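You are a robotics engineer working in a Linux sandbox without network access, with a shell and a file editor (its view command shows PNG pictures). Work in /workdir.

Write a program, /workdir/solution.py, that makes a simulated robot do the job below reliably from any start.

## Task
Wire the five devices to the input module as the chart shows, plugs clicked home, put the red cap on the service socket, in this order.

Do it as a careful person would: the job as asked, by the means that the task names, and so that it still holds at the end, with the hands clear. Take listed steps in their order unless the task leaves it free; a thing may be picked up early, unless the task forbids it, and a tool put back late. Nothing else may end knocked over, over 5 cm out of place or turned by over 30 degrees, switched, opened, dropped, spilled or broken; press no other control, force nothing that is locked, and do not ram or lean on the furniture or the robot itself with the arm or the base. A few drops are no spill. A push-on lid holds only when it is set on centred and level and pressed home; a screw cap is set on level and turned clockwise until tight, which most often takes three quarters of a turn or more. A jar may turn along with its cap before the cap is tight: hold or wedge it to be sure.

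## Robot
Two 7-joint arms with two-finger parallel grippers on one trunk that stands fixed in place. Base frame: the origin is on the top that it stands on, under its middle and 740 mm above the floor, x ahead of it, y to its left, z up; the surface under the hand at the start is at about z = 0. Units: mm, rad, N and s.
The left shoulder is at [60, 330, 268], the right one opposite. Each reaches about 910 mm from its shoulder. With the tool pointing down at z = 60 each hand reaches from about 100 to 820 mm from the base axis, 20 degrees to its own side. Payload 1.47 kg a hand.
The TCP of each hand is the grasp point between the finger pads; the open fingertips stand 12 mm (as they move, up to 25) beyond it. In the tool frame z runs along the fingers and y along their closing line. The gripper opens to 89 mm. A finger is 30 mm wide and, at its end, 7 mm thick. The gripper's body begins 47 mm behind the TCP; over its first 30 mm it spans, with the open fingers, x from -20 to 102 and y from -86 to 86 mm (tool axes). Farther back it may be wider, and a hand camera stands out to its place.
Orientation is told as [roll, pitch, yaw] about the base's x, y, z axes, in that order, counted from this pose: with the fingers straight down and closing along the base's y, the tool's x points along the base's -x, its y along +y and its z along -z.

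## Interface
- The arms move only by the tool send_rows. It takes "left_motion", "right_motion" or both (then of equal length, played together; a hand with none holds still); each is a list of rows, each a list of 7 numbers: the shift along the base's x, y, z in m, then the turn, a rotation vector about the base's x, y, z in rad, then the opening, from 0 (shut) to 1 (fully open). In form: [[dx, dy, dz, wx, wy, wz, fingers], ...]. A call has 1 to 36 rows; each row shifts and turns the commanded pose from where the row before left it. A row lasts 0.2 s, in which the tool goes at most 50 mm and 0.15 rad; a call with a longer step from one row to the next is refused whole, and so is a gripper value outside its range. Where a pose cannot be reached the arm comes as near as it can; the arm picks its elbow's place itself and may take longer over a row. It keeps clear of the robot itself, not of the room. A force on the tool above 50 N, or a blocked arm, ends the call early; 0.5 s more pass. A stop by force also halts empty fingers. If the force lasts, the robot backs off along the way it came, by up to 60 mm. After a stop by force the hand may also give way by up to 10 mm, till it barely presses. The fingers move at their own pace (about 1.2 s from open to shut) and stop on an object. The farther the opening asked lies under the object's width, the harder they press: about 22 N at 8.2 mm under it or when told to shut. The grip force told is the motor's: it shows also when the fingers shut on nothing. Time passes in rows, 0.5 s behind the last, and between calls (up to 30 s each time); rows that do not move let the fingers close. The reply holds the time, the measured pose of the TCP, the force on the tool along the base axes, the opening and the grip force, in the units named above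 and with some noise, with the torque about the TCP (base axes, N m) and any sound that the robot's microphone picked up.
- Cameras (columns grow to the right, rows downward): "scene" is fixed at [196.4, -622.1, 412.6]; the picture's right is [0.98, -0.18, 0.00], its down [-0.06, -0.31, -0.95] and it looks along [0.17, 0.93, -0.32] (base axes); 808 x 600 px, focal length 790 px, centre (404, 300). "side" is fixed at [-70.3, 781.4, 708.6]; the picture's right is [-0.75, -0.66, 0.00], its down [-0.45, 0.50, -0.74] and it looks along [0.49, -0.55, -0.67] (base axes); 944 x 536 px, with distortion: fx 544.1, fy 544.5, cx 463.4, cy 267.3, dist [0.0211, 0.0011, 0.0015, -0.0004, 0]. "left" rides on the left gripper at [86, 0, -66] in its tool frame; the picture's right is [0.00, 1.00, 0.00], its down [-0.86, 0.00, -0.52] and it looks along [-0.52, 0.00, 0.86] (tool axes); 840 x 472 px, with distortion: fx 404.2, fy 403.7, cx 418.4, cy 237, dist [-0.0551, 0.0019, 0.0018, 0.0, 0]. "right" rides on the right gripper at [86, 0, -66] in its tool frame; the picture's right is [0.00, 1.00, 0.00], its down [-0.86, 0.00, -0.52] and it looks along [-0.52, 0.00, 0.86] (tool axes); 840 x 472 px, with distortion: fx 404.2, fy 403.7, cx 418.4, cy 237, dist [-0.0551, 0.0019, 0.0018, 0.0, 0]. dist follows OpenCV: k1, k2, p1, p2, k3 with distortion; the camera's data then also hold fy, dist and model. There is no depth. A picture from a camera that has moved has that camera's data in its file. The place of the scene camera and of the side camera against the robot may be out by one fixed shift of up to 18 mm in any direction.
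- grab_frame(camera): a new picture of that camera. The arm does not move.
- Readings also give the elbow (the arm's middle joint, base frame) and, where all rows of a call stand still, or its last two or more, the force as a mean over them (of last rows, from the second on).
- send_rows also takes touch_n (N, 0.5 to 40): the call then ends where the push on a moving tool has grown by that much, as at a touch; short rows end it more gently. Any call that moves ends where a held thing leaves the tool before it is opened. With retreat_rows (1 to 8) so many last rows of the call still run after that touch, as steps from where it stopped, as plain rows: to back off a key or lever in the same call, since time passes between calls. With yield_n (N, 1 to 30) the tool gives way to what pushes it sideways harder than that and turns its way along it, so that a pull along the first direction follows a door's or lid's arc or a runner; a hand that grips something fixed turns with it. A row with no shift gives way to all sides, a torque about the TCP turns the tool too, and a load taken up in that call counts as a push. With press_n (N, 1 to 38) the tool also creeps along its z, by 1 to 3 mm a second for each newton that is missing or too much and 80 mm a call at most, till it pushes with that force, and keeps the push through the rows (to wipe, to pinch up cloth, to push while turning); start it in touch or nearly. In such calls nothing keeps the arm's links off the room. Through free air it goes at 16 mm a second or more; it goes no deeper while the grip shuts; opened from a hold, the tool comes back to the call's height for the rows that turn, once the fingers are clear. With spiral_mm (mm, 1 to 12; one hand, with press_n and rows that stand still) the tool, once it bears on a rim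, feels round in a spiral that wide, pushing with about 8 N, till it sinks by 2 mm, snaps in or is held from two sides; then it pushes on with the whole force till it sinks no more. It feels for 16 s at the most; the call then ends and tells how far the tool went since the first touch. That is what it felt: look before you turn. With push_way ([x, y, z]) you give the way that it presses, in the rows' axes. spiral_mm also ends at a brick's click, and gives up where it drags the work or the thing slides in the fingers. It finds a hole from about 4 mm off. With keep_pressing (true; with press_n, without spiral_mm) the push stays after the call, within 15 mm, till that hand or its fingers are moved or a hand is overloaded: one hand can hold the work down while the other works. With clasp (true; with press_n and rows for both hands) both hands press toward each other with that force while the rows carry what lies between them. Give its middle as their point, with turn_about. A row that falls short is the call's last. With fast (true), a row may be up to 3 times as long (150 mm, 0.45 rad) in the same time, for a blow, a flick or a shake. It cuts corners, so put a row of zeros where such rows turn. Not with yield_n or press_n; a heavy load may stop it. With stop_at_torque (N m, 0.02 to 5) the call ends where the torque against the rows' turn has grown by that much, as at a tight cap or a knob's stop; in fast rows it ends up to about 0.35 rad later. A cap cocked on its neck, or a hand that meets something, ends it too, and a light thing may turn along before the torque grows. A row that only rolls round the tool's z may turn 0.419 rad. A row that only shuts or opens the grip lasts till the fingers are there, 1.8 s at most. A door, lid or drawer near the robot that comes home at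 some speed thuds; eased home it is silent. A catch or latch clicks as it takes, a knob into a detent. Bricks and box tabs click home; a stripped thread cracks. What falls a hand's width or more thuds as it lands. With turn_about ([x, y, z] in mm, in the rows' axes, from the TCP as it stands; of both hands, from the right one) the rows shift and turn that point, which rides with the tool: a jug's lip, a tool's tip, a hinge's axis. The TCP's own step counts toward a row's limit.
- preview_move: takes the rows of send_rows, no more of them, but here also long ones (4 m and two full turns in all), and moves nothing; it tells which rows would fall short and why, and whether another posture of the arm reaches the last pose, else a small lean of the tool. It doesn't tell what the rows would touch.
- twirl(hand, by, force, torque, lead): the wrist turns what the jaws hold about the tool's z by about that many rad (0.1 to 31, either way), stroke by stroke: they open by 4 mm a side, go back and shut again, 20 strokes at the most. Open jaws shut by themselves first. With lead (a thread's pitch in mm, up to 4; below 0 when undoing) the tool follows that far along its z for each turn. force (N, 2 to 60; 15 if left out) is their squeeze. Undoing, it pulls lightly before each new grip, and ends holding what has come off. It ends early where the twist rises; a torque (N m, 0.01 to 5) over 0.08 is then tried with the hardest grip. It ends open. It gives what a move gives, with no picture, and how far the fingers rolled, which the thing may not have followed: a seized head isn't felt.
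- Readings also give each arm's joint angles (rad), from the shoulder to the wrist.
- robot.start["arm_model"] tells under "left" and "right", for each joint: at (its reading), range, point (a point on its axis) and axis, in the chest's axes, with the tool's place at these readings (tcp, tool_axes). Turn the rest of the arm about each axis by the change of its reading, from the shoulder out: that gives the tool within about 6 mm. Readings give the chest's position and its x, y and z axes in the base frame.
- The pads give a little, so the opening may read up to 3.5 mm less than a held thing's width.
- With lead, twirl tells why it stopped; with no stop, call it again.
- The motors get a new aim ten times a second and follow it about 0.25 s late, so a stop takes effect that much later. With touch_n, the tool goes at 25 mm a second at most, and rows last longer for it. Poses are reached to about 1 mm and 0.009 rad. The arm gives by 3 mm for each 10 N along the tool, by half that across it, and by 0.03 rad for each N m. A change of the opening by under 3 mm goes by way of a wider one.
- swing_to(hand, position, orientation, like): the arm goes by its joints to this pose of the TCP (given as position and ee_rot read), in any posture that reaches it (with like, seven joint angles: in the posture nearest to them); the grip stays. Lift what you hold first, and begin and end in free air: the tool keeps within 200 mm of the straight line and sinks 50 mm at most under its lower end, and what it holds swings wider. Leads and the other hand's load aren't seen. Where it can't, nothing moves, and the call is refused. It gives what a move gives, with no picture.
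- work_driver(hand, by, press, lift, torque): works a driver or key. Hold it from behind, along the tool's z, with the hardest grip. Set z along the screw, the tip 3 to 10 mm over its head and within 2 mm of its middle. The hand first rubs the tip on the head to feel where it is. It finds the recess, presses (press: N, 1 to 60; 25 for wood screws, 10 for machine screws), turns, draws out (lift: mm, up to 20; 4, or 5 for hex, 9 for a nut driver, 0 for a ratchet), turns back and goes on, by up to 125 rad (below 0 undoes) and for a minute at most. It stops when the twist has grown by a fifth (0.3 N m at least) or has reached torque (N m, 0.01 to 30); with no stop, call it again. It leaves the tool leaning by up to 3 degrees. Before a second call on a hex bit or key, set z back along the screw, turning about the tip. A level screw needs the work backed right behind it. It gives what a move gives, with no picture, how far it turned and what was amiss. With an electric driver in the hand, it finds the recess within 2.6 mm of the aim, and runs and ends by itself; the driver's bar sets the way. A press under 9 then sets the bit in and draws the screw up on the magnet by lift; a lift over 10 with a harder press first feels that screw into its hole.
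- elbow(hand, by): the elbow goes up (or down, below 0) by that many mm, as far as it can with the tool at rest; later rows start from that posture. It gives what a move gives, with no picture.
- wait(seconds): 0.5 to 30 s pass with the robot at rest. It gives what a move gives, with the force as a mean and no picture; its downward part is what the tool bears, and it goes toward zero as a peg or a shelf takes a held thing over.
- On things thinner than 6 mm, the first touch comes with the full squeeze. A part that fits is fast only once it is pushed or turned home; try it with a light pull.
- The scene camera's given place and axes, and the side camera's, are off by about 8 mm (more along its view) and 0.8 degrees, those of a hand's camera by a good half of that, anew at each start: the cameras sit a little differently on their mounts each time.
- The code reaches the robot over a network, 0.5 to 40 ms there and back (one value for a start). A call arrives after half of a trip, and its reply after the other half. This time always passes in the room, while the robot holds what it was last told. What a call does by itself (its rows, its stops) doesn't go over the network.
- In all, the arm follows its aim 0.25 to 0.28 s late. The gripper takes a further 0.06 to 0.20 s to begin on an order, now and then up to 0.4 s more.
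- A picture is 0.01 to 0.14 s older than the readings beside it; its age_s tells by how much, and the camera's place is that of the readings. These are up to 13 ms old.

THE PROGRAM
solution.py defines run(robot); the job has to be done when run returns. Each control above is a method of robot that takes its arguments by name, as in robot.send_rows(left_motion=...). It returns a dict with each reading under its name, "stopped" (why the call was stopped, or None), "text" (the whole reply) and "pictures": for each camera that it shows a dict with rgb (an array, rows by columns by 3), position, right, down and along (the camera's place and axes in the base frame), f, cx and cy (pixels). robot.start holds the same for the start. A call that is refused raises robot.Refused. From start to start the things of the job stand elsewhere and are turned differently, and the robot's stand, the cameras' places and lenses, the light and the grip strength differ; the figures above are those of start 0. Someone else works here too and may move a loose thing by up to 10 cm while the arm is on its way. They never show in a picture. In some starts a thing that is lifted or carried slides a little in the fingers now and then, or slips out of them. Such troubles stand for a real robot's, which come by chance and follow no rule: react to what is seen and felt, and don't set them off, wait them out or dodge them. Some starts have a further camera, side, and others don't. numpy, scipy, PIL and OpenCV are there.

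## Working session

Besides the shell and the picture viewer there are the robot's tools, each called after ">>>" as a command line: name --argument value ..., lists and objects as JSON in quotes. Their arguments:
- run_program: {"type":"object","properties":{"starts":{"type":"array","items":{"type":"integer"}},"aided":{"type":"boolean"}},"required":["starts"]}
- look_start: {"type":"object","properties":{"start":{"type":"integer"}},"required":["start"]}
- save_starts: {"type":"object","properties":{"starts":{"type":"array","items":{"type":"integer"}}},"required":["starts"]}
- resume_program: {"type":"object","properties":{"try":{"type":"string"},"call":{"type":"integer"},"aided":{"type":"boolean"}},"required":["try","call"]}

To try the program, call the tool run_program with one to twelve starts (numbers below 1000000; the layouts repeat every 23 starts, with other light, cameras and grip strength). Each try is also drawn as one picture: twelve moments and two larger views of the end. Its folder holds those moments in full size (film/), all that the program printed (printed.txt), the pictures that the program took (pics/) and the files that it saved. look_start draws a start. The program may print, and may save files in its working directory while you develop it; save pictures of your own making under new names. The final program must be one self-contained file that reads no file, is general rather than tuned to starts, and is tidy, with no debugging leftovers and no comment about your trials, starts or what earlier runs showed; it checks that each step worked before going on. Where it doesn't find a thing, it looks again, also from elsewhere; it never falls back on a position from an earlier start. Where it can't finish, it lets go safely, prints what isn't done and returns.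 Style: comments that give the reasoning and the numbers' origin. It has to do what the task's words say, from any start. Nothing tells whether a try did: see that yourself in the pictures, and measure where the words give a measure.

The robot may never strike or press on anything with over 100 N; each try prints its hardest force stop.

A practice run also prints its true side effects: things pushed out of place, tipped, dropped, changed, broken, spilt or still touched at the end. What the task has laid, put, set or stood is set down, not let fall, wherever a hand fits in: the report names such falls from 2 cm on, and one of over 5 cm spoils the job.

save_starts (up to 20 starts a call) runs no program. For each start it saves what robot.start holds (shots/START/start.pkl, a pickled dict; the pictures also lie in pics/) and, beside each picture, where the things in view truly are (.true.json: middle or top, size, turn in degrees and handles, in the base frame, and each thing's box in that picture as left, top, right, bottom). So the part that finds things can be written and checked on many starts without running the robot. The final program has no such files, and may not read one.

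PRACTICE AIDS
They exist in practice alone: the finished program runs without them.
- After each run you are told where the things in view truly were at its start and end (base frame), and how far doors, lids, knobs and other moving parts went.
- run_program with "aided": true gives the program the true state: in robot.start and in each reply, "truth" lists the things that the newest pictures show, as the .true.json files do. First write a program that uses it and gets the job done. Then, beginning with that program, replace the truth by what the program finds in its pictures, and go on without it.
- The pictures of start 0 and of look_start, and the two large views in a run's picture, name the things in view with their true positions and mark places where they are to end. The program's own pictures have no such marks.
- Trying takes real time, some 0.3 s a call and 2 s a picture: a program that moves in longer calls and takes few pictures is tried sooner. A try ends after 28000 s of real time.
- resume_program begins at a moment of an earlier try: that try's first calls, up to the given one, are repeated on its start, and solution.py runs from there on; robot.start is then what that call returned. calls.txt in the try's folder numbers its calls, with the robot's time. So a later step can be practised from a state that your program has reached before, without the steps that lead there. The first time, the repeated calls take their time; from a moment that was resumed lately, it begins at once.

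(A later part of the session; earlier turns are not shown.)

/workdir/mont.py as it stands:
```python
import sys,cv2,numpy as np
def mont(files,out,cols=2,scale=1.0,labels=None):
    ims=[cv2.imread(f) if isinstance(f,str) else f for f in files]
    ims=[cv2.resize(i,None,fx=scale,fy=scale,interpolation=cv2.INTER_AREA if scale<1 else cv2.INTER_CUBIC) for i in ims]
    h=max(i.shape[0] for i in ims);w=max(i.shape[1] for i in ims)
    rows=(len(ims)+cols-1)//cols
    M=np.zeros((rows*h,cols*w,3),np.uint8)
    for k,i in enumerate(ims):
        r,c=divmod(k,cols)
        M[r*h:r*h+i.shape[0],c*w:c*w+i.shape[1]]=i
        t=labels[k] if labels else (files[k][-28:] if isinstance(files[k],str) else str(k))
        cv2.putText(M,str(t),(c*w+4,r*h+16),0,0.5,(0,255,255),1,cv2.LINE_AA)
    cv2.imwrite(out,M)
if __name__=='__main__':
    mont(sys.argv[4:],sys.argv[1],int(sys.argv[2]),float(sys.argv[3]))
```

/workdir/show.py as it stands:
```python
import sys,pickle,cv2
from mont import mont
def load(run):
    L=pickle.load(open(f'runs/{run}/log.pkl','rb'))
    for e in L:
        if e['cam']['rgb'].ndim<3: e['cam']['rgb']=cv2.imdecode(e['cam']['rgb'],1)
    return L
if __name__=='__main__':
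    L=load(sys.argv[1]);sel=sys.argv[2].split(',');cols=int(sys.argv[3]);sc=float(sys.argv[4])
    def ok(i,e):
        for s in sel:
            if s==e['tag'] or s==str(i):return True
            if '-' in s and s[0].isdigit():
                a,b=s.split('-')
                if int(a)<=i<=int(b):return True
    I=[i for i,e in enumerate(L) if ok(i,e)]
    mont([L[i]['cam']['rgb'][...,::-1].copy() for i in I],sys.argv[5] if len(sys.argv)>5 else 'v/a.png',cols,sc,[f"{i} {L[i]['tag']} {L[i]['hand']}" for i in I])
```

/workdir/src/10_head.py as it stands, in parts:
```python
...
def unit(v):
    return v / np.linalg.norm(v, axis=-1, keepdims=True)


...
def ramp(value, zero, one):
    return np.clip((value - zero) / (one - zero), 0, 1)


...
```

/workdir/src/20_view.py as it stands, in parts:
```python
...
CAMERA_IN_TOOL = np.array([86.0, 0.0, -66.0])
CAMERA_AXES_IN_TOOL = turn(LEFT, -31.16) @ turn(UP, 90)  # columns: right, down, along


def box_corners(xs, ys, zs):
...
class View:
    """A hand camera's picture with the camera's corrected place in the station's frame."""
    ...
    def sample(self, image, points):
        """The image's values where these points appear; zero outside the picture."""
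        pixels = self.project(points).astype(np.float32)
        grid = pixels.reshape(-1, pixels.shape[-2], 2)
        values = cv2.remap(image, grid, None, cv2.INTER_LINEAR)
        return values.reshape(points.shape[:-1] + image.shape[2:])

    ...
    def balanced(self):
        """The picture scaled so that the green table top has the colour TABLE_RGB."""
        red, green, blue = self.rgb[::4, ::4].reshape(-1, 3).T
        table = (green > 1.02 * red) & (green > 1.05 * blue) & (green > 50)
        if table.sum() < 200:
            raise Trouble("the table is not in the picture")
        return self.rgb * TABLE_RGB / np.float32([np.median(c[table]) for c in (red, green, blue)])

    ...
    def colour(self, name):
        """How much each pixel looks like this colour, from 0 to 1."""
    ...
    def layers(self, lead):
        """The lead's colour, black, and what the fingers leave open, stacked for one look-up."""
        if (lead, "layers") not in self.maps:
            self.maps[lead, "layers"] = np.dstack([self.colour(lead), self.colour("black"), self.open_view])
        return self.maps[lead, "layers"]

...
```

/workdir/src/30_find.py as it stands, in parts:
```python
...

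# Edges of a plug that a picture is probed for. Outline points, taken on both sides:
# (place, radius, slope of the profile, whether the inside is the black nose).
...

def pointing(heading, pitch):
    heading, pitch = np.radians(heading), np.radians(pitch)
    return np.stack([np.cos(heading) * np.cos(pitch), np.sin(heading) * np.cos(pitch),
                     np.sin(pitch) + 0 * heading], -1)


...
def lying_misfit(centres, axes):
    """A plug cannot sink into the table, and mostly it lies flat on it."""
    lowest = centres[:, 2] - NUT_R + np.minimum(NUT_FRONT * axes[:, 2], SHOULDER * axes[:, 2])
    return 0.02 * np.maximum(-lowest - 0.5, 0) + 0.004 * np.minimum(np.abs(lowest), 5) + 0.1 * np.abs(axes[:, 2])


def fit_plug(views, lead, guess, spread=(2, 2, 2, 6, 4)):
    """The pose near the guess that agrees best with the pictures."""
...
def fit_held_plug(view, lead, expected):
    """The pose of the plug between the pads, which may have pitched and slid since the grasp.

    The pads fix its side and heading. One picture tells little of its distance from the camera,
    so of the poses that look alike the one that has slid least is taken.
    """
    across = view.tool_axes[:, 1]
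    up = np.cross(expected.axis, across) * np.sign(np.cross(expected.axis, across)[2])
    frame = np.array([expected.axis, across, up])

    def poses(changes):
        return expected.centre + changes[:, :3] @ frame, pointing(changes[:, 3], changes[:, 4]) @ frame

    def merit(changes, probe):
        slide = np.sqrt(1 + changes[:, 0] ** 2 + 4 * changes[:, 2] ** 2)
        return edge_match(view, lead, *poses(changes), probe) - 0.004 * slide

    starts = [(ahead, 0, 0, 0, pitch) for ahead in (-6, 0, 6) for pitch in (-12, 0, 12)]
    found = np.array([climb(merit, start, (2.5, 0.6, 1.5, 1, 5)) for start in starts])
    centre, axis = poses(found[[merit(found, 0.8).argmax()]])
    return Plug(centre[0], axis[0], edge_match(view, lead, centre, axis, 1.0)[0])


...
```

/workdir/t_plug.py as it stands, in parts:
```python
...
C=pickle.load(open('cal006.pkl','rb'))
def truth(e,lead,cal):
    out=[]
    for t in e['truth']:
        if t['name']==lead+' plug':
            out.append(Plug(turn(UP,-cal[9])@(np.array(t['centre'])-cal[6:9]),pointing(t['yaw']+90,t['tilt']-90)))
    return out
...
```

View /workdir/v/a.png

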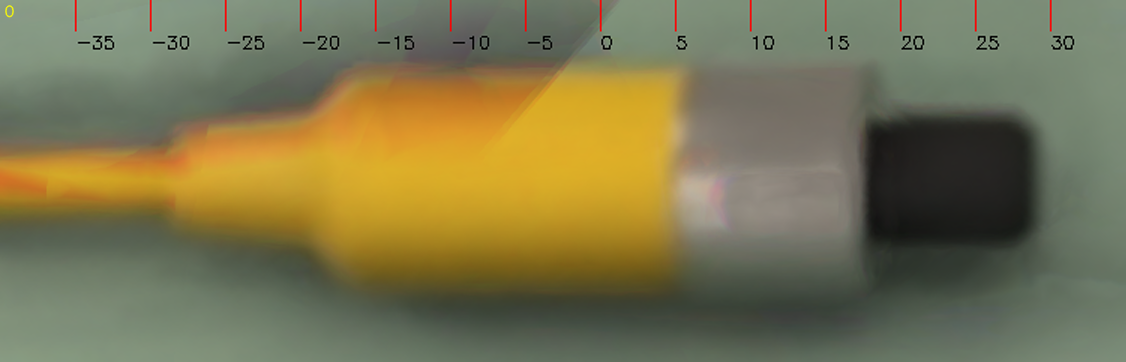

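```bash
cd /workdir && python3 - <<'EOF'
s=open('src/30_find.py').read()
a=s.index('# Edges of a plug');b=s.index('def pointing')
s=s[:a]+'''# The edges of a plug that a picture is probed for, measured on rectified pictures. Points of the
# outline, taken on both sides: (place, radius, slope of the profile, 1 if on the black nose).
# Points of rims across the plug: (place, radius, angle from the camera's side, 1 if on the nose).
BODY_SIDES = [(s, 7.1, 0, 0) for s in (-14, -10, -6, -2, 3)]
SHOULDER_SIDES = [(-16.3, 6.5, 0.76, 0), (-17.3, 5.75, 0.76, 0), (-18.3, 5.0, 0.76, 0)]
TAIL_SIDES = [(-24, 3.6, 0.1, 0), (-27, 3.25, 0.1, 0), (-33, 2.0, 0, 0)]
NUT_RIM = [(5.1, BODY_R, angle, 0) for angle in (-45, -32, -19, -6, 6, 19, 32, 45)]
NOSE_RIM = [(28.2, 3.4, angle, 1) for angle in (-35, -12, 12, 35)]
LYING_EDGES = (np.array(BODY_SIDES + SHOULDER_SIDES + TAIL_SIDES + [(25, 4.0, 0, 1)]), np.array(NUT_RIM + NOSE_RIM))
# Between the fingers the nose hides behind the nut, and the pads mirror the body's sides.
HELD_EDGES = (np.array(BODY_SIDES[::4] + SHOULDER_SIDES * 2 + TAIL_SIDES), np.array(NUT_RIM))


def edge_match(view, lead, centres, axes, probe, edges=LYING_EDGES):
    """How well the picture shows a plug in each of these poses, from about 0 to 1.

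    Each edge point counts the colour just inside it less the colour just outside.
    """
    sides, rims = edges
    toward = unit(view.eye - centres)
    across = unit(np.cross(axes, toward))
    facing = np.cross(across, axes)
    lean = ((axes * toward).sum(1) / (facing * toward).sum(1))[:, None]
    triples = lambda *parts: np.stack(np.broadcast_arrays(*parts), -1)

    s, radius, slope, side_dark = np.tile(sides, (2, 1)).T
    cos = np.clip(slope * lean, -0.9, 0.9)  # a cone's outline wanders round it in a slant view
    sin = np.sqrt(1 - cos ** 2) * np.repeat([1, -1], len(sides))
    side_points, side_outward = triples(s, radius * cos, radius * sin), unit(triples(-slope, cos, sin))

    s, radius, angle, rim_dark = rims.T
    # Seen from ahead, it is the far half of the nose's rim that stands out.
    cos = np.cos(np.radians(angle)) * np.where((lean > 0) & (rim_dark > 0), -1, 1)
    rim_points = triples(s, radius * cos, radius * np.sin(np.radians(angle)))
    rim_outward = triples(np.hypot(1, lean), 0 * cos, 0)

    frames = np.stack([axes, facing, across], 1)
    points = centres[:, None] + np.concatenate([side_points, rim_points], 1) @ frames
    outward = probe * np.concatenate([side_outward, rim_outward], 1) @ frames
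    inside, outside = (view.sample(view.layers(lead), points + way * outward) for way in (-1, 1))
    step = inside - outside
    step = np.where(np.concatenate([side_dark, rim_dark]) > 0, step[..., 1], step[..., 0])
    return (step * np.minimum(inside[..., 2], outside[..., 2])).mean(1)


'''+s[b:]
s=s.replace("edge_match(view, lead, *poses(changes), probe) -","edge_match(view, lead, *poses(changes), probe, HELD_EDGES) -").replace("centre, axis, 1.0)[0]","centre, axis, 1.0, HELD_EDGES)[0]")
s=s.replace("0.1 * np.abs(axes[:, 2])","0.4 * np.minimum(np.abs(axes[:, 2]), 0.08)")
open('src/30_find.py','w').write(s)
EOF
python3 t_plug2.py 006_start1 006_start10 006_start17 2>&1 | cut -c1-170
```

```text
1  11 black  [0.8 0.2 1.2] 0.7 -1.8 (0) s0.85 | exp [0.4 0.1 0.3] -1.8 fit [ 1.5 -0.5  6.7] 13.4 (0) s0.73
1  17 black  [-0.7  0.1  1.2] 0.2 -0.7 (0) s0.87 | exp [-0.6  0.6  1. ] -0.4 fit [0.7 0.1 9. ] 18.2 (0) s0.69
1  23 purple [ 0.9 -0.4 -0. ] 0.1 0.2 (0) s0.85 | exp [ 0.8 -0.2 -0.2] 0.5 fit [ 4.6 -0.4  4. ] 15.4 (0) s0.78
1  29 orange [0.3 0.4 0.3] 0.3 -0.1 (0) s0.89 | exp [0.6 0.2 0.8] -0.5 fit [ 4.9 -0.2  4.6] 14.4 (0) s0.77
1  35 yellow [ 0.4 -0.2  0.2] 0.3 0.1 (0) s0.86 | exp [ 0.5 -0.4  0.2] -0.2 fit [ 5.5 -0.7  4.6] 16.6 (0) s0.79
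1  41 blue   [-1.5  0.6  0.5] 0.5 0.1 (0) s0.85 | exp [-1.3  0.7  1. ] -0.3 fit [2.5 0.5 7.3] 19.2 (0) s0.80
1  47 orange [-1.5  0.   1.1] -0.1 -0.5 (0) s0.89 | exp [-5.3  1.1  0.9] -1.0 fit [ 0.8 -0.5  7.5] 16.7 (1) s0.73
1  53 purple [-0.2 -0.3  0.3] -0.4 0.3 (0) s0.77
1  57 yellow [-0.1 -0.5  0.4] 0.2 0.1 (0) s0.89 | exp [0.1 0.4 0.3] -0.3 fit [4.7 2.3 3.8] 13.3 (0) s0.84
1  63 blue   [-2.8 -1.6  2.1] -2.4 -2.9 (0) s0.62
1  65 blue   [-1.6  0.6  0.7] -1.3 1.5 (0) s0.85 | exp [-2.8  2.2 -3.7] -6.4 fit [1.  1.4 5.1] 13.2 (7) s0.78
1  71 blue   [-1.3  0.   0.1] -2.5 -1.7 (-13) s0.75 | exp [-1.5 -1.5  0.1] -1.0 fit [-8.8  0.4 -1.7] -6.5 (-14) s0.60
1  77 blue   [-0.6 -0.3  0.8] -4.8 -1.4 (-15) s0.74 | exp [-2.  -3.4 -0.3] -5.1 fit [-10.4  -0.8  -2.7] -9.2 (-11) s0.56
10 11 orange [-0.1  0.6  0.5] 0.3 0.2 (0) s0.92 | exp [0.2 1.  0.8] 0.3 fit [2.2 0.5 6. ] 14.1 (0) s0.73
10 17 purple [0.7 1.1 0.3] -0.5 0.3 (0) s0.92 | exp [0.6 0.2 1. ] 0.8 fit [ 1.5 -0.   5.7] 11.6 (0) s0.64
10 23 purple [0.1 0.3 0.6] 0.0 0.3 (0) s0.93 | exp [-0.   0.2  0.4] 0.3 fit [ 2.1 -0.3  5.5] 13.1 (0) s0.71
10 29 yellow [-0.4  0.2  0.6] -0.1 0.2 (0) s0.93 | exp [0.4 0.8 1.2] 0.3 fit [1.5 3.2 5.3] 10.4 (0) s0.72
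10 35 blue   [-0.  -1.3  0.4] 0.6 0.8 (0) s0.90 | exp [ 0.1 -0.3  1.1] 1.3 fit [1.  0.  5.7] 12.8 (-1) s0.75
10 41 black  [ 1.1 -0.6  0.3] -0.0 -0.1 (0) s0.88 | exp [ 0.7 -0.4 -0.1] -0.1 fit [ 1.1 -0.5  6.5] 13.3 (0) s0.70
10 47 orange [ 1.5 -2.6 -0.9] -0.4 0.2 (0) s0.87
10 49 orange [ 1.8 -2.9 -1.8] 0.3 0.1 (0) s0.88
10 51 orange [ 2.1 -1.9 -1.4] -0.5 -0.0 (0) s0.88 | exp [ 1.3  0.3 -3.3] -3.5 fit [ 1.5 -1.8  5. ] 10.6 (4) s0.75
10 57 black  [ 0.8 -1.4  0.1] -0.1 -0.3 (0) s0.84 | exp [ 0.7 -0.3 -0.1] -0.3 fit [ 0.1 -0.5  6.7] 11.6 (0) s0.67
10 63 blue   [ 0.9 -1.1 -0.2] -0.0 1.0 (0) s0.88 | exp [ 1.4 -0.5  0.7] 1.2 fit [ 2.  -0.4  4.8] 11.3 (-1) s0.64
17 11 yellow [-1.1 -1.2  0.6] 0.2 -0.3 (0) s0.85 | exp [-1.5  0.   0.1] -0.5 fit [4.1 1.5 4.8] 14.9 (0) s0.75
17 11 yellow [-1.1 -1.2  0.6] 0.2 -0.3 (0) s0.85 | exp [-245.    83.9   -1.5] -1.0 fit [-245.1   83.9   -4. ] -6.0 (1) s0.00
17 23 blue   [-0.9 -0.7 -0.1] -0.3 0.2 (0) s0.87 | exp [-0.  -0.4  0.8] 0.6 fit [ 7.  -1.9  4. ] 17.8 (0) s0.76
17 29 blue   [-0.8 -0.6  0.1] 0.2 -0.0 (0) s0.86 | exp [-0.6 -0.1  0.8] -0.1 fit [ 5.7 -1.5  5. ] 17.8 (0) s0.76
17 35 blue   [-0.1 -1.4 -0.2] -0.3 -0.0 (0) s0.91 | exp [ 0.1 -1.   0.2] 0.0 fit [ 5.8 -1.8  4.6] 17.7 (0) s0.70
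17 35 blue   [-0.1 -1.4 -0.2] -0.3 -0.0 (0) s0.91 | exp [-15.   -1.2   0.5] 0.0 fit [ 3.5 -1.2  5.2] 15.6 (0) s0.74
17 47 blue   [-0.6 -0.7  0.7] 0.2 -0.1 (0) s0.88 | exp [-1.  -0.8  0.2] -0.4 fit [ 2.9 -1.   5.6] 17.2 (0) s0.75
```

View /workdir/v/a.png

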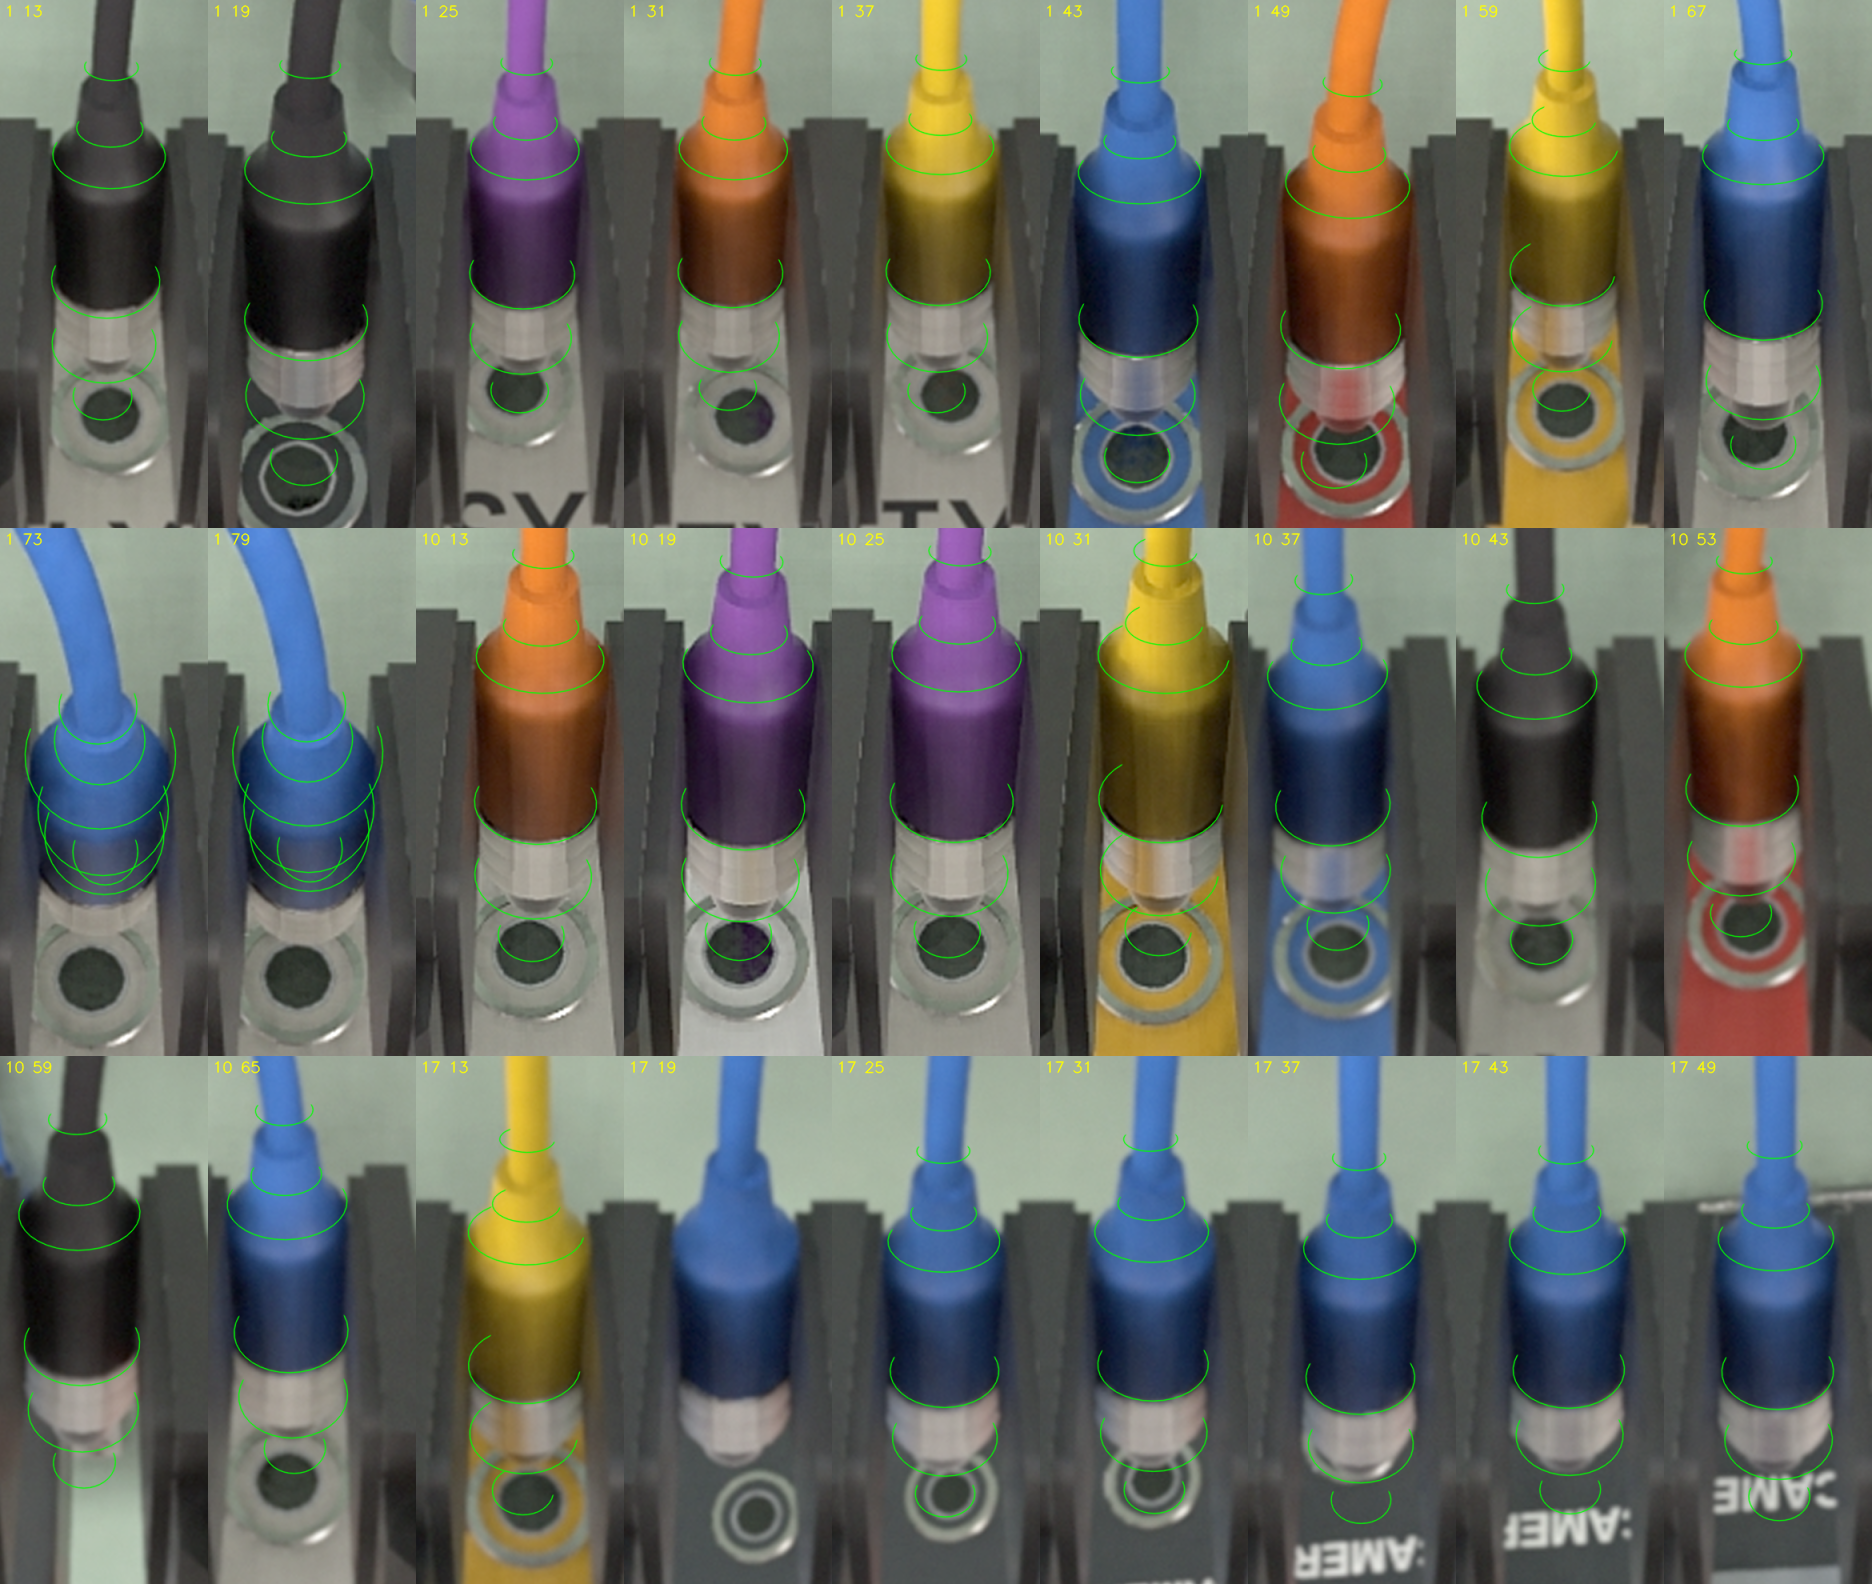

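```bash
cd /workdir && python3 - <<'EOF'
s=open('src/30_find.py').read()
s=s.replace('''# Between the fingers the nose hides behind the nut, and the pads mirror the body's sides.
HELD_EDGES = (np.array(BODY_SIDES[::4] + SHOULDER_SIDES * 2 + TAIL_SIDES), np.array(NUT_RIM))''','''# A held plug is seen from behind: the nut hides the nose, the pads mirror the body's sides, and
# the outline runs round the body's rear rim, which takes in all slopes up to the shoulder's.
REAR_RIM = [(-15.4, 7.0, slope, 0) for slope in (0.15, 0.25, 0.35, 0.45, 0.55)]
HELD_EDGES = (np.array(BODY_SIDES[::4] + REAR_RIM + TAIL_SIDES[1:]), np.array(NUT_RIM))''')
open('src/30_find.py','w').write(s)
EOF
python3 t_plug2.py 006_start1 006_start10 006_start17 2>&1 | grep exp | sed 's/\[.*|//'
```

```text
1  11 black   exp [0.4 0.1 0.3] -1.8 fit [ 0.1 -0.3  1.6] 0.7 (0) s0.44
1  17 black   exp [-0.6  0.6  1. ] -0.4 fit [-18.9  -0.7 -14.7] -30.4 (0) s0.54
1  23 purple  exp [ 0.8 -0.2 -0.2] 0.5 fit [ 0.2 -0.4 -0. ] 0.5 (0) s0.49
1  29 orange  exp [0.6 0.2 0.8] -0.5 fit [-1.5 -0.7  1.3] -1.5 (0) s0.47
1  35 yellow  exp [ 0.5 -0.4  0.2] -0.2 fit [ 0.3 -0.8  0.2] -0.2 (0) s0.49
1  41 blue    exp [-1.3  0.7  1. ] -0.3 fit [-1.1  0.4  1.1] 0.7 (0) s0.48
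1  47 orange  exp [-5.3  1.1  0.9] -1.0 fit [-21.9   1.3 -11.8] -30.2 (1) s0.54
1  57 yellow  exp [0.1 0.4 0.3] -0.3 fit [-2.   0.9  0.4] -1.7 (0) s0.50
1  65 blue    exp [-2.8  2.2 -3.7] -6.4 fit [-20.9   0.1 -21.3] -39.7 (7) s0.53
1  71 blue    exp [-1.5 -1.5  0.1] -1.0 fit [-6.3 -1.7 -1.3] -5.1 (-14) s0.52
1  77 blue    exp [-2.  -3.4 -0.3] -5.1 fit [-7.1 -1.2 -4.1] -8.6 (-11) s0.50
10 11 orange  exp [0.2 1.  0.8] 0.3 fit [-1.9  0.7  1.3] -1.1 (0) s0.48
10 17 purple  exp [0.6 0.2 1. ] 0.8 fit [-14.4   1.  -15.5] -27.1 (0) s0.48
10 23 purple  exp [-0.   0.2  0.4] 0.3 fit [-1.1 -0.   1. ] -1.1 (0) s0.48
10 29 yellow  exp [0.4 0.8 1.2] 0.3 fit [-1.   0.9  0.9] -1.7 (0) s0.45
10 35 blue    exp [ 0.1 -0.3  1.1] 1.3 fit [-0.5 -0.2  0.5] -0.3 (-1) s0.50
10 41 black   exp [ 0.7 -0.4 -0.1] -0.1 fit [-2.5 -0.4  2.4] -0.4 (0) s0.44
10 51 orange  exp [ 1.3  0.3 -3.3] -3.5 fit [-3.5 -1.3  0.8] -5.4 (4) s0.46
10 57 black   exp [ 0.7 -0.3 -0.1] -0.3 fit [ 0.1 -0.5  1.4] 0.2 (0) s0.46
10 63 blue    exp [ 1.4 -0.5  0.7] 1.2 fit [ 0.  -0.7  0. ] -1.4 (-1) s0.43
17 11 yellow  exp [-1.5  0.   0.1] -0.5 fit [-1.1 -0.8  1.1] 0.8 (0) s0.51
17 11 yellow  exp [-245.    83.9   -1.5] -1.0 fit [-245.1   83.9   -4. ] -6.0 (1) s0.00
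17 23 blue    exp [-0.  -0.4  0.8] 0.6 fit [ 0.6 -0.1  0.4] 1.0 (0) s0.46
17 29 blue    exp [-0.6 -0.1  0.8] -0.1 fit [-0.8 -0.9  0.8] 0.1 (0) s0.47
17 35 blue    exp [ 0.1 -1.   0.2] 0.0 fit [ 0.2 -0.5  0.4] 1.3 (0) s0.45
17 35 blue    exp [-15.   -1.2   0.5] 0.0 fit [-18.4  -0.7 -10.7] -25.9 (0) s0.46
17 47 blue    exp [-1.  -0.8  0.2] -0.4 fit [-1.5 -0.4  0.9] 1.2 (0) s0.47
```

View /workdir/v/a.png

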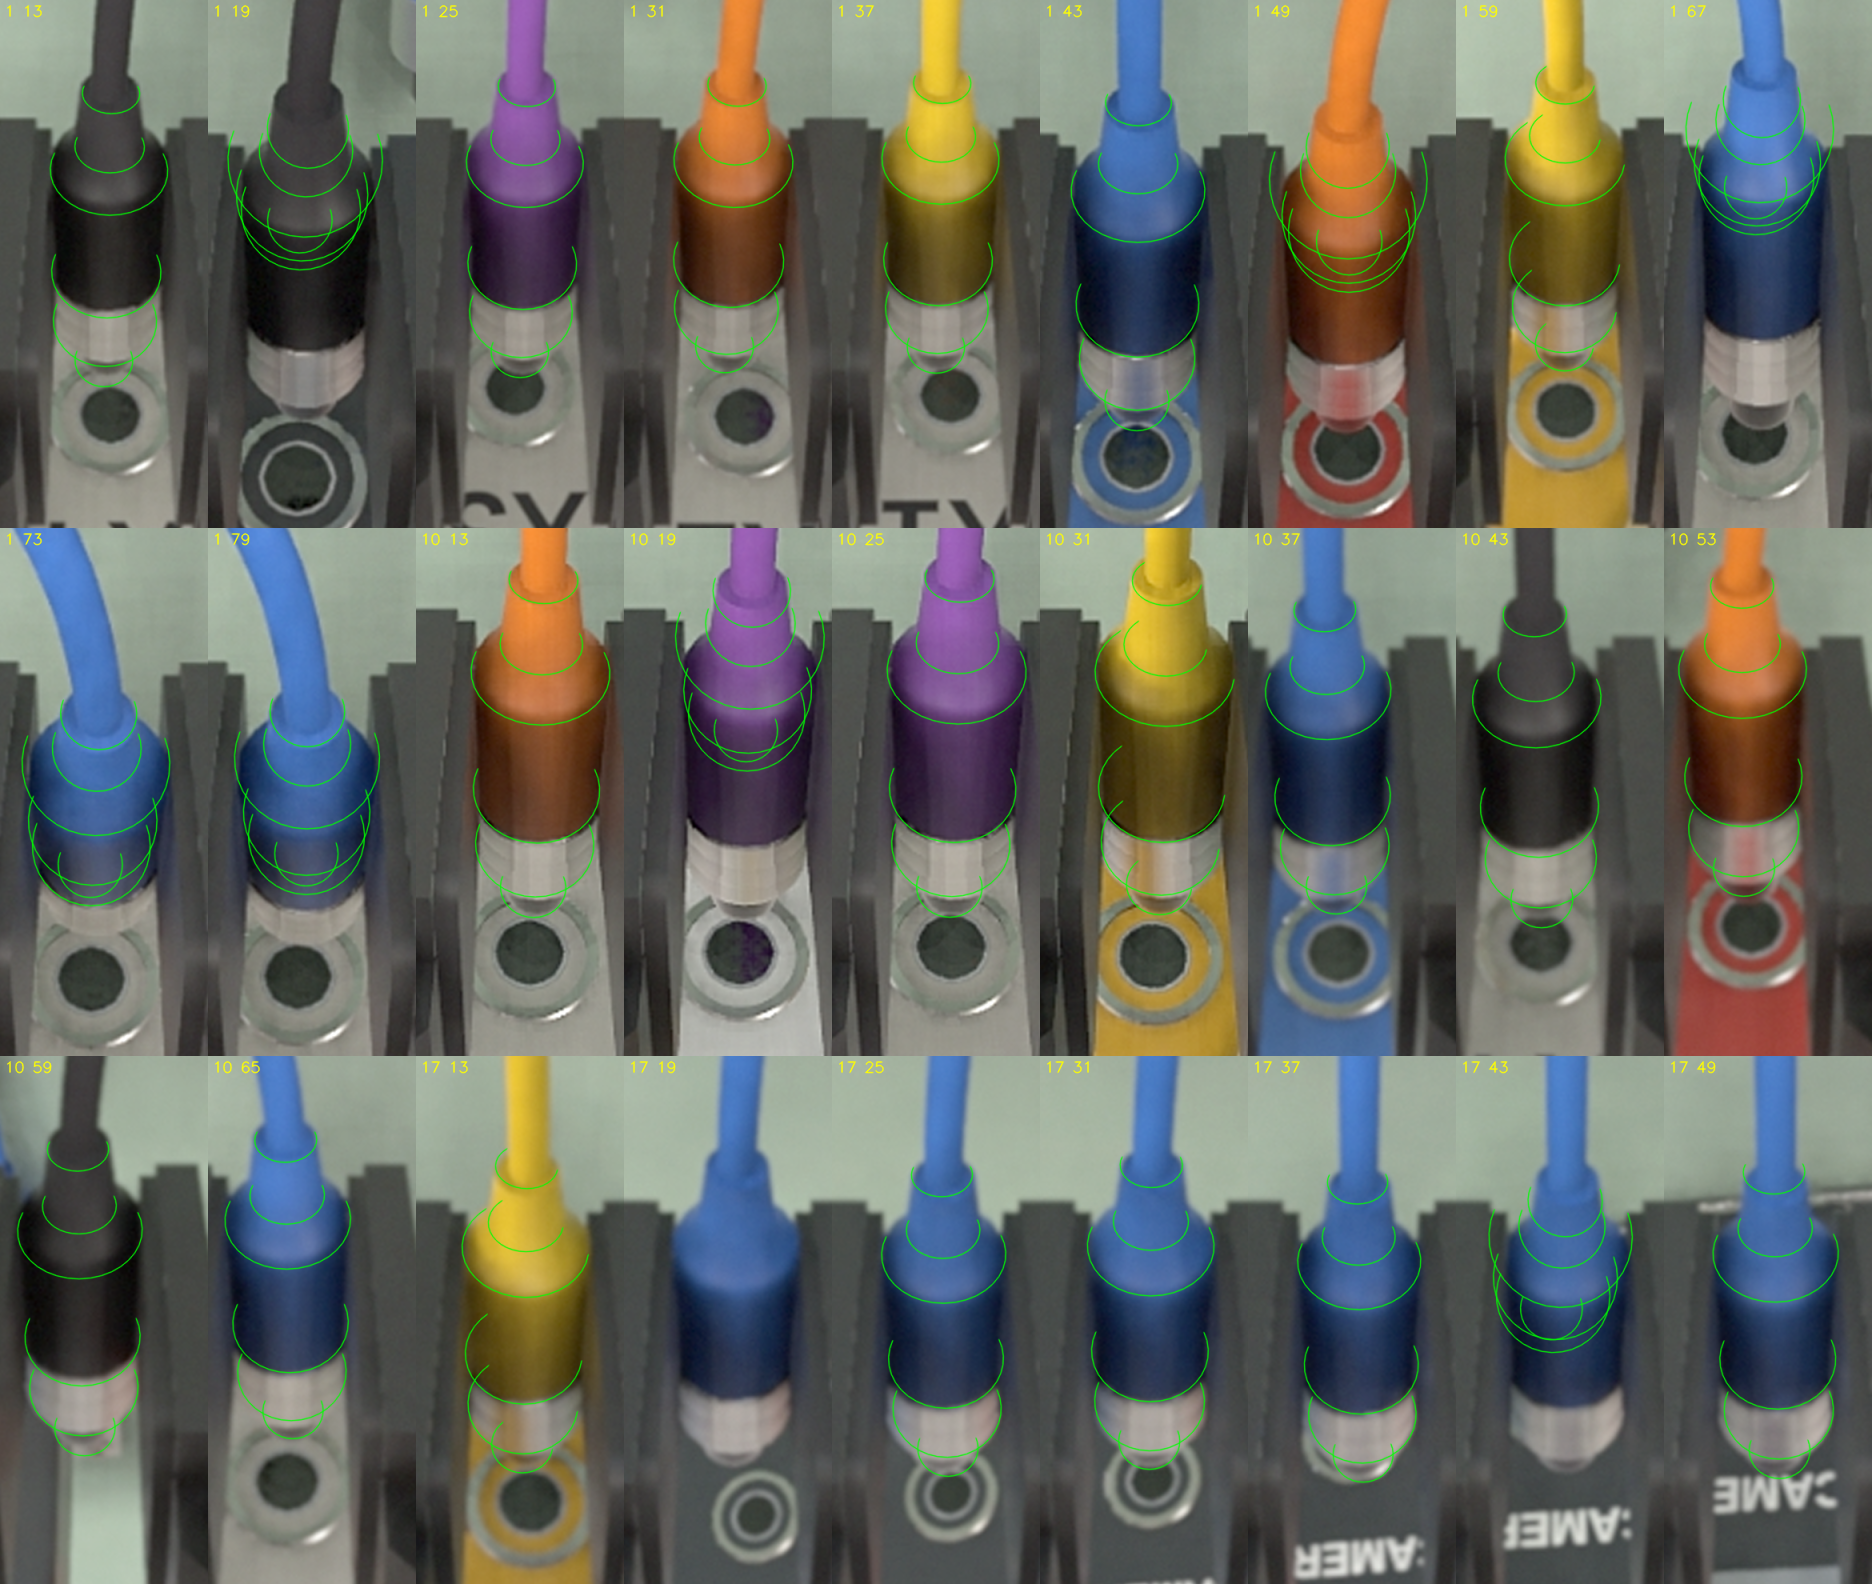

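```bash
cd /workdir && python3 - <<'EOF'
s=open('src/30_find.py').read()
a=s.index('# The edges of a plug');b=s.index('def pointing')
s=s[:a]+'''# The edges of a plug that a picture is probed for, measured on rectified pictures. Points of the
# outline, taken on both sides, are (place, radius, slope of the profile, layer of the picture);
# points of rims across the plug are (place, radius, angle from the camera's side, layer).
BODY_SIDES = [(s, 7.1, 0, OWN) for s in (-14, -10, -6, -2, 3)]
SHOULDER_SIDES = [(-15.4, 7.0, 0.35, OWN), (-16.5, 6.35, 0.76, OWN), (-18, 5.2, 0.76, OWN)]
TAIL_SIDES = [(-24, 3.6, 0.1, OWN), (-27, 3.25, 0.1, OWN), (-33, 2.0, 0, OWN)]
RIM_ANGLES = (-45, -32, -19, -6, 6, 19, 32, 45)
LYING_EDGES = (np.array(BODY_SIDES + SHOULDER_SIDES + TAIL_SIDES + [(25, 4.0, 0, BLACK)]),
               np.array([(5.1, BODY_R, angle, OWN) for angle in RIM_ANGLES]
                        + [(28.2, 3.4, angle, BLACK) for angle in RIM_ANGLES[::2]]))
# A held plug is seen from behind: the nut hides the nose, the pads mirror the body's sides, and
# the outline runs round the body's rear rim, which takes in all slopes up to the shoulder's.
HELD_EDGES = (np.array([(-15.4, 7.0, slope, OWN) for slope in (0.1, 0.25, 0.35, 0.45, 0.55)]
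                       + BODY_SIDES[-1:] + TAIL_SIDES[1:]),
              np.array([(NUT, BODY_R, angle, DIM) for angle in RIM_ANGLES]))


def edge_match(view, lead, centres, axes, probe, held=False):
    """How well the picture shows a plug in each of these poses, from about 0 to 1.

    Each edge point counts the colour just inside it less the colour just outside.
    """
    sides, rims = HELD_EDGES if held else LYING_EDGES
    toward = unit(view.eye - centres)
    across = unit(np.cross(axes, toward))
    facing = np.cross(across, axes)
    lean = ((axes * toward).sum(1) / (facing * toward).sum(1))[:, None]
    triples = lambda *parts: np.stack(np.broadcast_arrays(*parts), -1)

    s, radius, slope, side_layer = np.tile(sides, (2, 1)).T
    cos = np.clip(slope * lean, -0.9, 0.9)  # a cone's outline wanders round it in a slant view
    sin = np.sqrt(1 - cos ** 2) * np.repeat([1, -1], len(sides))
    side_points, side_outward = triples(s, radius * cos, radius * sin), unit(triples(-slope, cos, sin))

    s, radius, angle, rim_layer = rims.T
    # Seen from ahead, it is the far half of the nose's rim that stands out.
    cos = np.cos(np.radians(angle)) * np.where((lean > 0) & (s > NUT_FRONT), -1, 1)
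    rim_points = triples(s, radius * cos, radius * np.sin(np.radians(angle)))
    rim_outward = triples(np.minimum(np.hypot(1, lean), 2), 0 * cos, 0)

    frames = np.stack([axes, facing, across], 1)
    points = centres[:, None] + np.concatenate([side_points, rim_points], 1) @ frames
    outward = probe * np.concatenate([side_outward, rim_outward], 1) @ frames
    inside, outside = (view.sample(view.layers(lead), points + way * outward) for way in (-1, 1))
    layer = np.concatenate([side_layer, rim_layer]).astype(int)
    steps = (inside - outside)[:, np.arange(len(layer)), layer]
    return (steps if held else steps * np.minimum(inside, outside)[..., OPEN]).mean(1)


'''+s[b:]
s=s.replace("probe, HELD_EDGES)","probe, held=True)").replace("1.0, HELD_EDGES)","1.0, held=True)")
open('src/30_find.py','w').write(s)
s=open('src/20_view.py').read()
s=s.replace('''        """The lead's colour, black, and what the fingers leave open, stacked for one look-up."""
        if (lead, "layers") not in self.maps:
            self.maps[lead, "layers"] = np.dstack([self.colour(lead), self.colour("black"), self.open_view])''','''        """The maps OWN, BLACK, DIM and OPEN, stacked for one look-up."""
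        if (lead, "layers") not in self.maps:
            dim = ramp(self.balanced.min(2), 0.55, 0.1)  # any plastic, as against the bright nut
            self.maps[lead, "layers"] = np.dstack([self.colour(lead), self.colour("black"), dim, self.open_view])''')
s=s.replace('''# columns: right, down, along
''','''# columns: right, down, along
OWN, BLACK, DIM, OPEN = range(4)  # layers: a lead's colour, black, not metal, not behind a finger
''')
open('src/20_view.py','w').write(s)
EOF
python3 t_plug2.py 006_start1 006_start10 006_start17 2>&1 | grep exp | cut -c1-150
```

```text
1  11 black  [0.8 0.2 1.2] 0.6 -1.8 (0) s0.87 | exp [0.4 0.1 0.3] -1.8 fit [-0.   0.1  1.5] 1.0 (0) s0.74
1  17 black  [-0.7  0.1  1.1] 0.3 -0.5 (0) s0.90 | exp [-0.6  0.6  1. ] -0.2 fit [-1.  -0.   3.2] 4.1 (0) s0.72
1  23 purple [ 1.  -0.4 -0.2] 0.1 0.4 (0) s0.87 | exp [ 0.9 -0.2 -0.3] 0.7 fit [0.9 0.3 2.8] 6.3 (0) s0.92
1  29 orange [0.3 0.3 0.2] 0.3 -0.1 (0) s0.91 | exp [0.7 0.2 0.8] -0.4 fit [ 0.5 -0.2  3.5] 4.8 (0) s0.94
1  35 yellow [ 0.4 -0.2  0.2] 0.2 0.1 (0) s0.88 | exp [ 0.5 -0.4  0.2] -0.1 fit [ 0.5 -0.2  3.2] 5.2 (0) s0.94
1  41 blue   [-1.4  0.6  0.5] 0.4 0.2 (0) s0.88 | exp [-1.2  0.7  1. ] -0.2 fit [-1.4  0.5  3.1] 3.4 (0) s0.92
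1  47 orange [-1.4  0.1  1. ] -0.0 -0.3 (0) s0.91 | exp [-5.2  1.1  0.9] -0.8 fit [-3.   0.2  2.9] 1.5 (1) s0.88
1  57 yellow [-0.  -0.5  0.3] 0.2 0.1 (0) s0.91 | exp [0.1 0.4 0.3] -0.2 fit [-0.6  1.   2.3] 2.7 (0) s0.90
1  65 blue   [-1.5  0.5  0.7] -1.3 1.4 (0) s0.84 | exp [-2.7  2.3 -3.8] -6.5 fit [-0.6  1.9  5.7] 11.2 (7) s0.95
1  71 blue   [-1.2 -0.   0.1] -2.6 -1.4 (-13) s0.77 | exp [-1.4 -1.6  0.2] -0.8 fit [-5.5 -0.9  4.7] 1.8 (-14) s0.84
1  77 blue   [-0.6 -0.4  0.8] -4.9 -1.6 (-15) s0.77 | exp [-2.1 -3.5 -0.4] -5.3 fit [-8.5 -1.1  5.5] -0.5 (-11) s0.84
10 11 orange [-0.1  0.6  0.5] 0.3 0.1 (0) s0.93 | exp [0.2 1.  0.8] 0.3 fit [-0.4  1.2  4.8] 7.4 (0) s0.95
10 17 purple [0.8 1.1 0.2] -0.5 0.3 (0) s0.93 | exp [0.7 0.2 0.9] 0.8 fit [0.  0.3 5.2] 8.0 (0) s0.94
10 23 purple [0.  0.3 0.7] -0.0 0.2 (0) s0.94 | exp [-0.   0.2  0.4] 0.2 fit [ 0.1 -0.2  4.5] 7.3 (0) s0.94
10 29 yellow [-0.3  0.2  0.6] -0.1 0.3 (0) s0.94 | exp [0.4 0.7 1.2] 0.4 fit [-0.1  2.   3.4] 4.1 (0) s0.92
10 35 blue   [-0.2 -1.3  0.5] 0.5 0.8 (0) s0.92 | exp [-0.  -0.3  1.2] 1.2 fit [ 0.2 -1.2  3.2] 5.1 (-1) s0.93
10 41 black  [ 1.1 -0.6  0.3] -0.1 -0.2 (0) s0.89 | exp [ 0.7 -0.5 -0.1] -0.2 fit [-0.2 -1.7  2.5] 4.2 (0) s0.69
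10 51 orange [ 2.1 -1.8 -1.4] -0.4 -0.0 (0) s0.89 | exp [ 1.2  0.4 -3.2] -3.5 fit [-0.  -1.1  4.3] 6.1 (4) s0.87
10 57 black  [ 0.9 -1.4  0.1] -0.1 -0.1 (0) s0.86 | exp [ 0.8 -0.3  0. ] -0.1 fit [ 0.9 -1.5  1.7] 3.2 (0) s0.68
10 63 blue   [ 1.  -1.1 -0.2] -0.0 0.9 (0) s0.88 | exp [ 1.5 -0.6  0.7] 1.1 fit [ 1.3 -0.4  3.1] 5.5 (-1) s0.94
17 11 yellow [-1.  -1.2  0.5] 0.1 -0.2 (0) s0.88 | exp [-1.4 -0.1  0.1] -0.4 fit [-1.4 -1.2  2. ] 1.6 (0) s0.87
17 11 yellow [-1.  -1.2  0.5] 0.1 -0.2 (0) s0.88 | exp [-244.9   83.8   -1.6] -0.9 fit [-245.    83.9   -4.1] -5.9 (1) s0.00
17 23 blue   [-0.9 -0.7 -0.1] -0.3 0.2 (0) s0.90 | exp [-0.  -0.4  0.8] 0.6 fit [-0.3 -0.8  1.9] 2.2 (0) s0.92
17 29 blue   [-0.8 -0.6  0.2] 0.2 0.0 (0) s0.89 | exp [-0.7 -0.1  0.9] -0.1 fit [-0.9 -0.7  2.3] 1.9 (0) s0.93
17 35 blue   [-0.  -1.4 -0.3] -0.3 -0.0 (0) s0.93 | exp [ 0.1 -1.   0.1] 0.0 fit [-0.7 -1.1  1.8] 2.2 (0) s0.93
17 35 blue   [-0.  -1.4 -0.3] -0.3 -0.0 (0) s0.93 | exp [-15.   -1.2   0.4] -0.0 fit [-3.5 -1.   2.9] 0.2 (0) s0.94
17 47 blue   [-0.6 -0.7  0.7] 0.3 -0.1 (0) s0.91 | exp [-1.  -0.7  0.3] -0.4 fit [-1.6 -1.3  2.3] 2.9 (0) s0.94
```

```bash
cd /workdir && cat > t_h.py <<'EOF'
import t_plug as T
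from t_plug import *
S0,R0=T.HELD_EDGES
for r in ('006_start1','006_start10','006_start17'):
    L=load(r)
    for i,e in enumerate(L):
        if e['tag']!='grasp' or e['opening']<10 or L[i-1]['tag']!='hover':continue
        cal=C[r,e['hand']];V=[View(L[j]['cam'],L[j]['opening'],cal) for j in (i-2,i-1,i)];v=V[2];g=v.tcp+v.tool_axes[:,2]*21
        d,lead,t=min([(np.linalg.norm(t.centre-g),lead,t) for lead in CHART for t in truth(e,lead,cal)],key=lambda q:q[0])
        if d>12:continue
        p=fit_plug(V[:2],lead,t);out=[]
        p.centre=p.centre-v.tool_axes[:,1]*((p.centre-v.tcp)@v.tool_axes[:,1])
        for sides,rims in ((S0[:5],R0[:0]),(S0[:0],R0)):
            T.HELD_EDGES=(sides,rims)
            ds,dy=np.array(list(itertools.product(np.arange(-4,4,.1),np.arange(-1.5,1.6,.25)))).T
            m=edge_match(v,lead,p.centre+ds[:,None]*p.axis+dy[:,None]*v.tool_axes[:,1],np.tile(p.axis,(len(ds),1)),.6,True);k=m.argmax();out+=[ds[k],dy[k],10*m[k]]
        print(r[9:],i,lead,np.array(out))
EOF
python3 t_h.py
```

```text
1 12 black [-1.8  0.2  5.5 -0.7  0.2  7.9]
1 18 black [-1.   0.   6.  -0.2  0.   8.2]
1 24 purple [-1.1  0.2  8.   0.5  0.2  7.3]
1 30 orange [-1.7  0.5  7.7  0.2  0.2  7.9]
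1 36 yellow [-1.5  0.5  6.5  0.6  0.2  7. ]
1 42 blue [-2.6 -0.2  6.7  0.4 -0.2  7.1]
1 48 orange [2.3 0.2 8.7 3.8 0.  7.7]
1 58 yellow [-0.9  0.2  8.4  0.4  0.5  6.9]
1 66 blue [1.8 0.  7.4 3.9 0.5 4.7]
1 72 blue [-3.8 -1.2  7.   2.1 -0.8  4. ]
1 78 blue [-2.3 -1.5  6.5  3.2  0.2  3.4]
10 12 orange [-1.   0.5  7.5  0.4  0.5  7.9]
10 18 purple [-2.7  0.8  6.6  0.7  0.2  7.7]
10 24 purple [-0.1  0.5  7.1  1.5  0.5  8. ]
10 30 yellow [-2.7  0.8  7.   0.1  0.5  7.6]
10 36 blue [-1.2 -0.2  8.6  0.4 -0.8  7. ]
10 42 black [-1.  -0.2  6.5  0.1  0.   7.4]
10 52 orange [-0.5  0.   8.7  2.7  0.   6.3]
10 58 black [-0.1 -0.2  4.7  0.2 -0.5  7.3]
10 64 blue [-1.3 -0.5  7.8  0.7 -0.8  6.3]
17 12 yellow [-1.5  0.2  6.7  1.2 -0.5  7.1]
17 18 blue [-2.7  0.   6.4 -0.1 -0.5  7.1]
17 24 blue [-1.6 -0.8  7.8  0.3 -0.5  7.5]
17 30 blue [-0.5 -0.5  8.2  0.7 -0.5  7.2]
17 36 blue [-1.3 -0.5  8.5  0.1 -0.5  6.9]
17 42 blue [-1.9 -0.5  7.8 -2.  -0.5  6.9]
17 48 blue [-0.6 -0.2  8.   0.2 -0.8  7. ]
```

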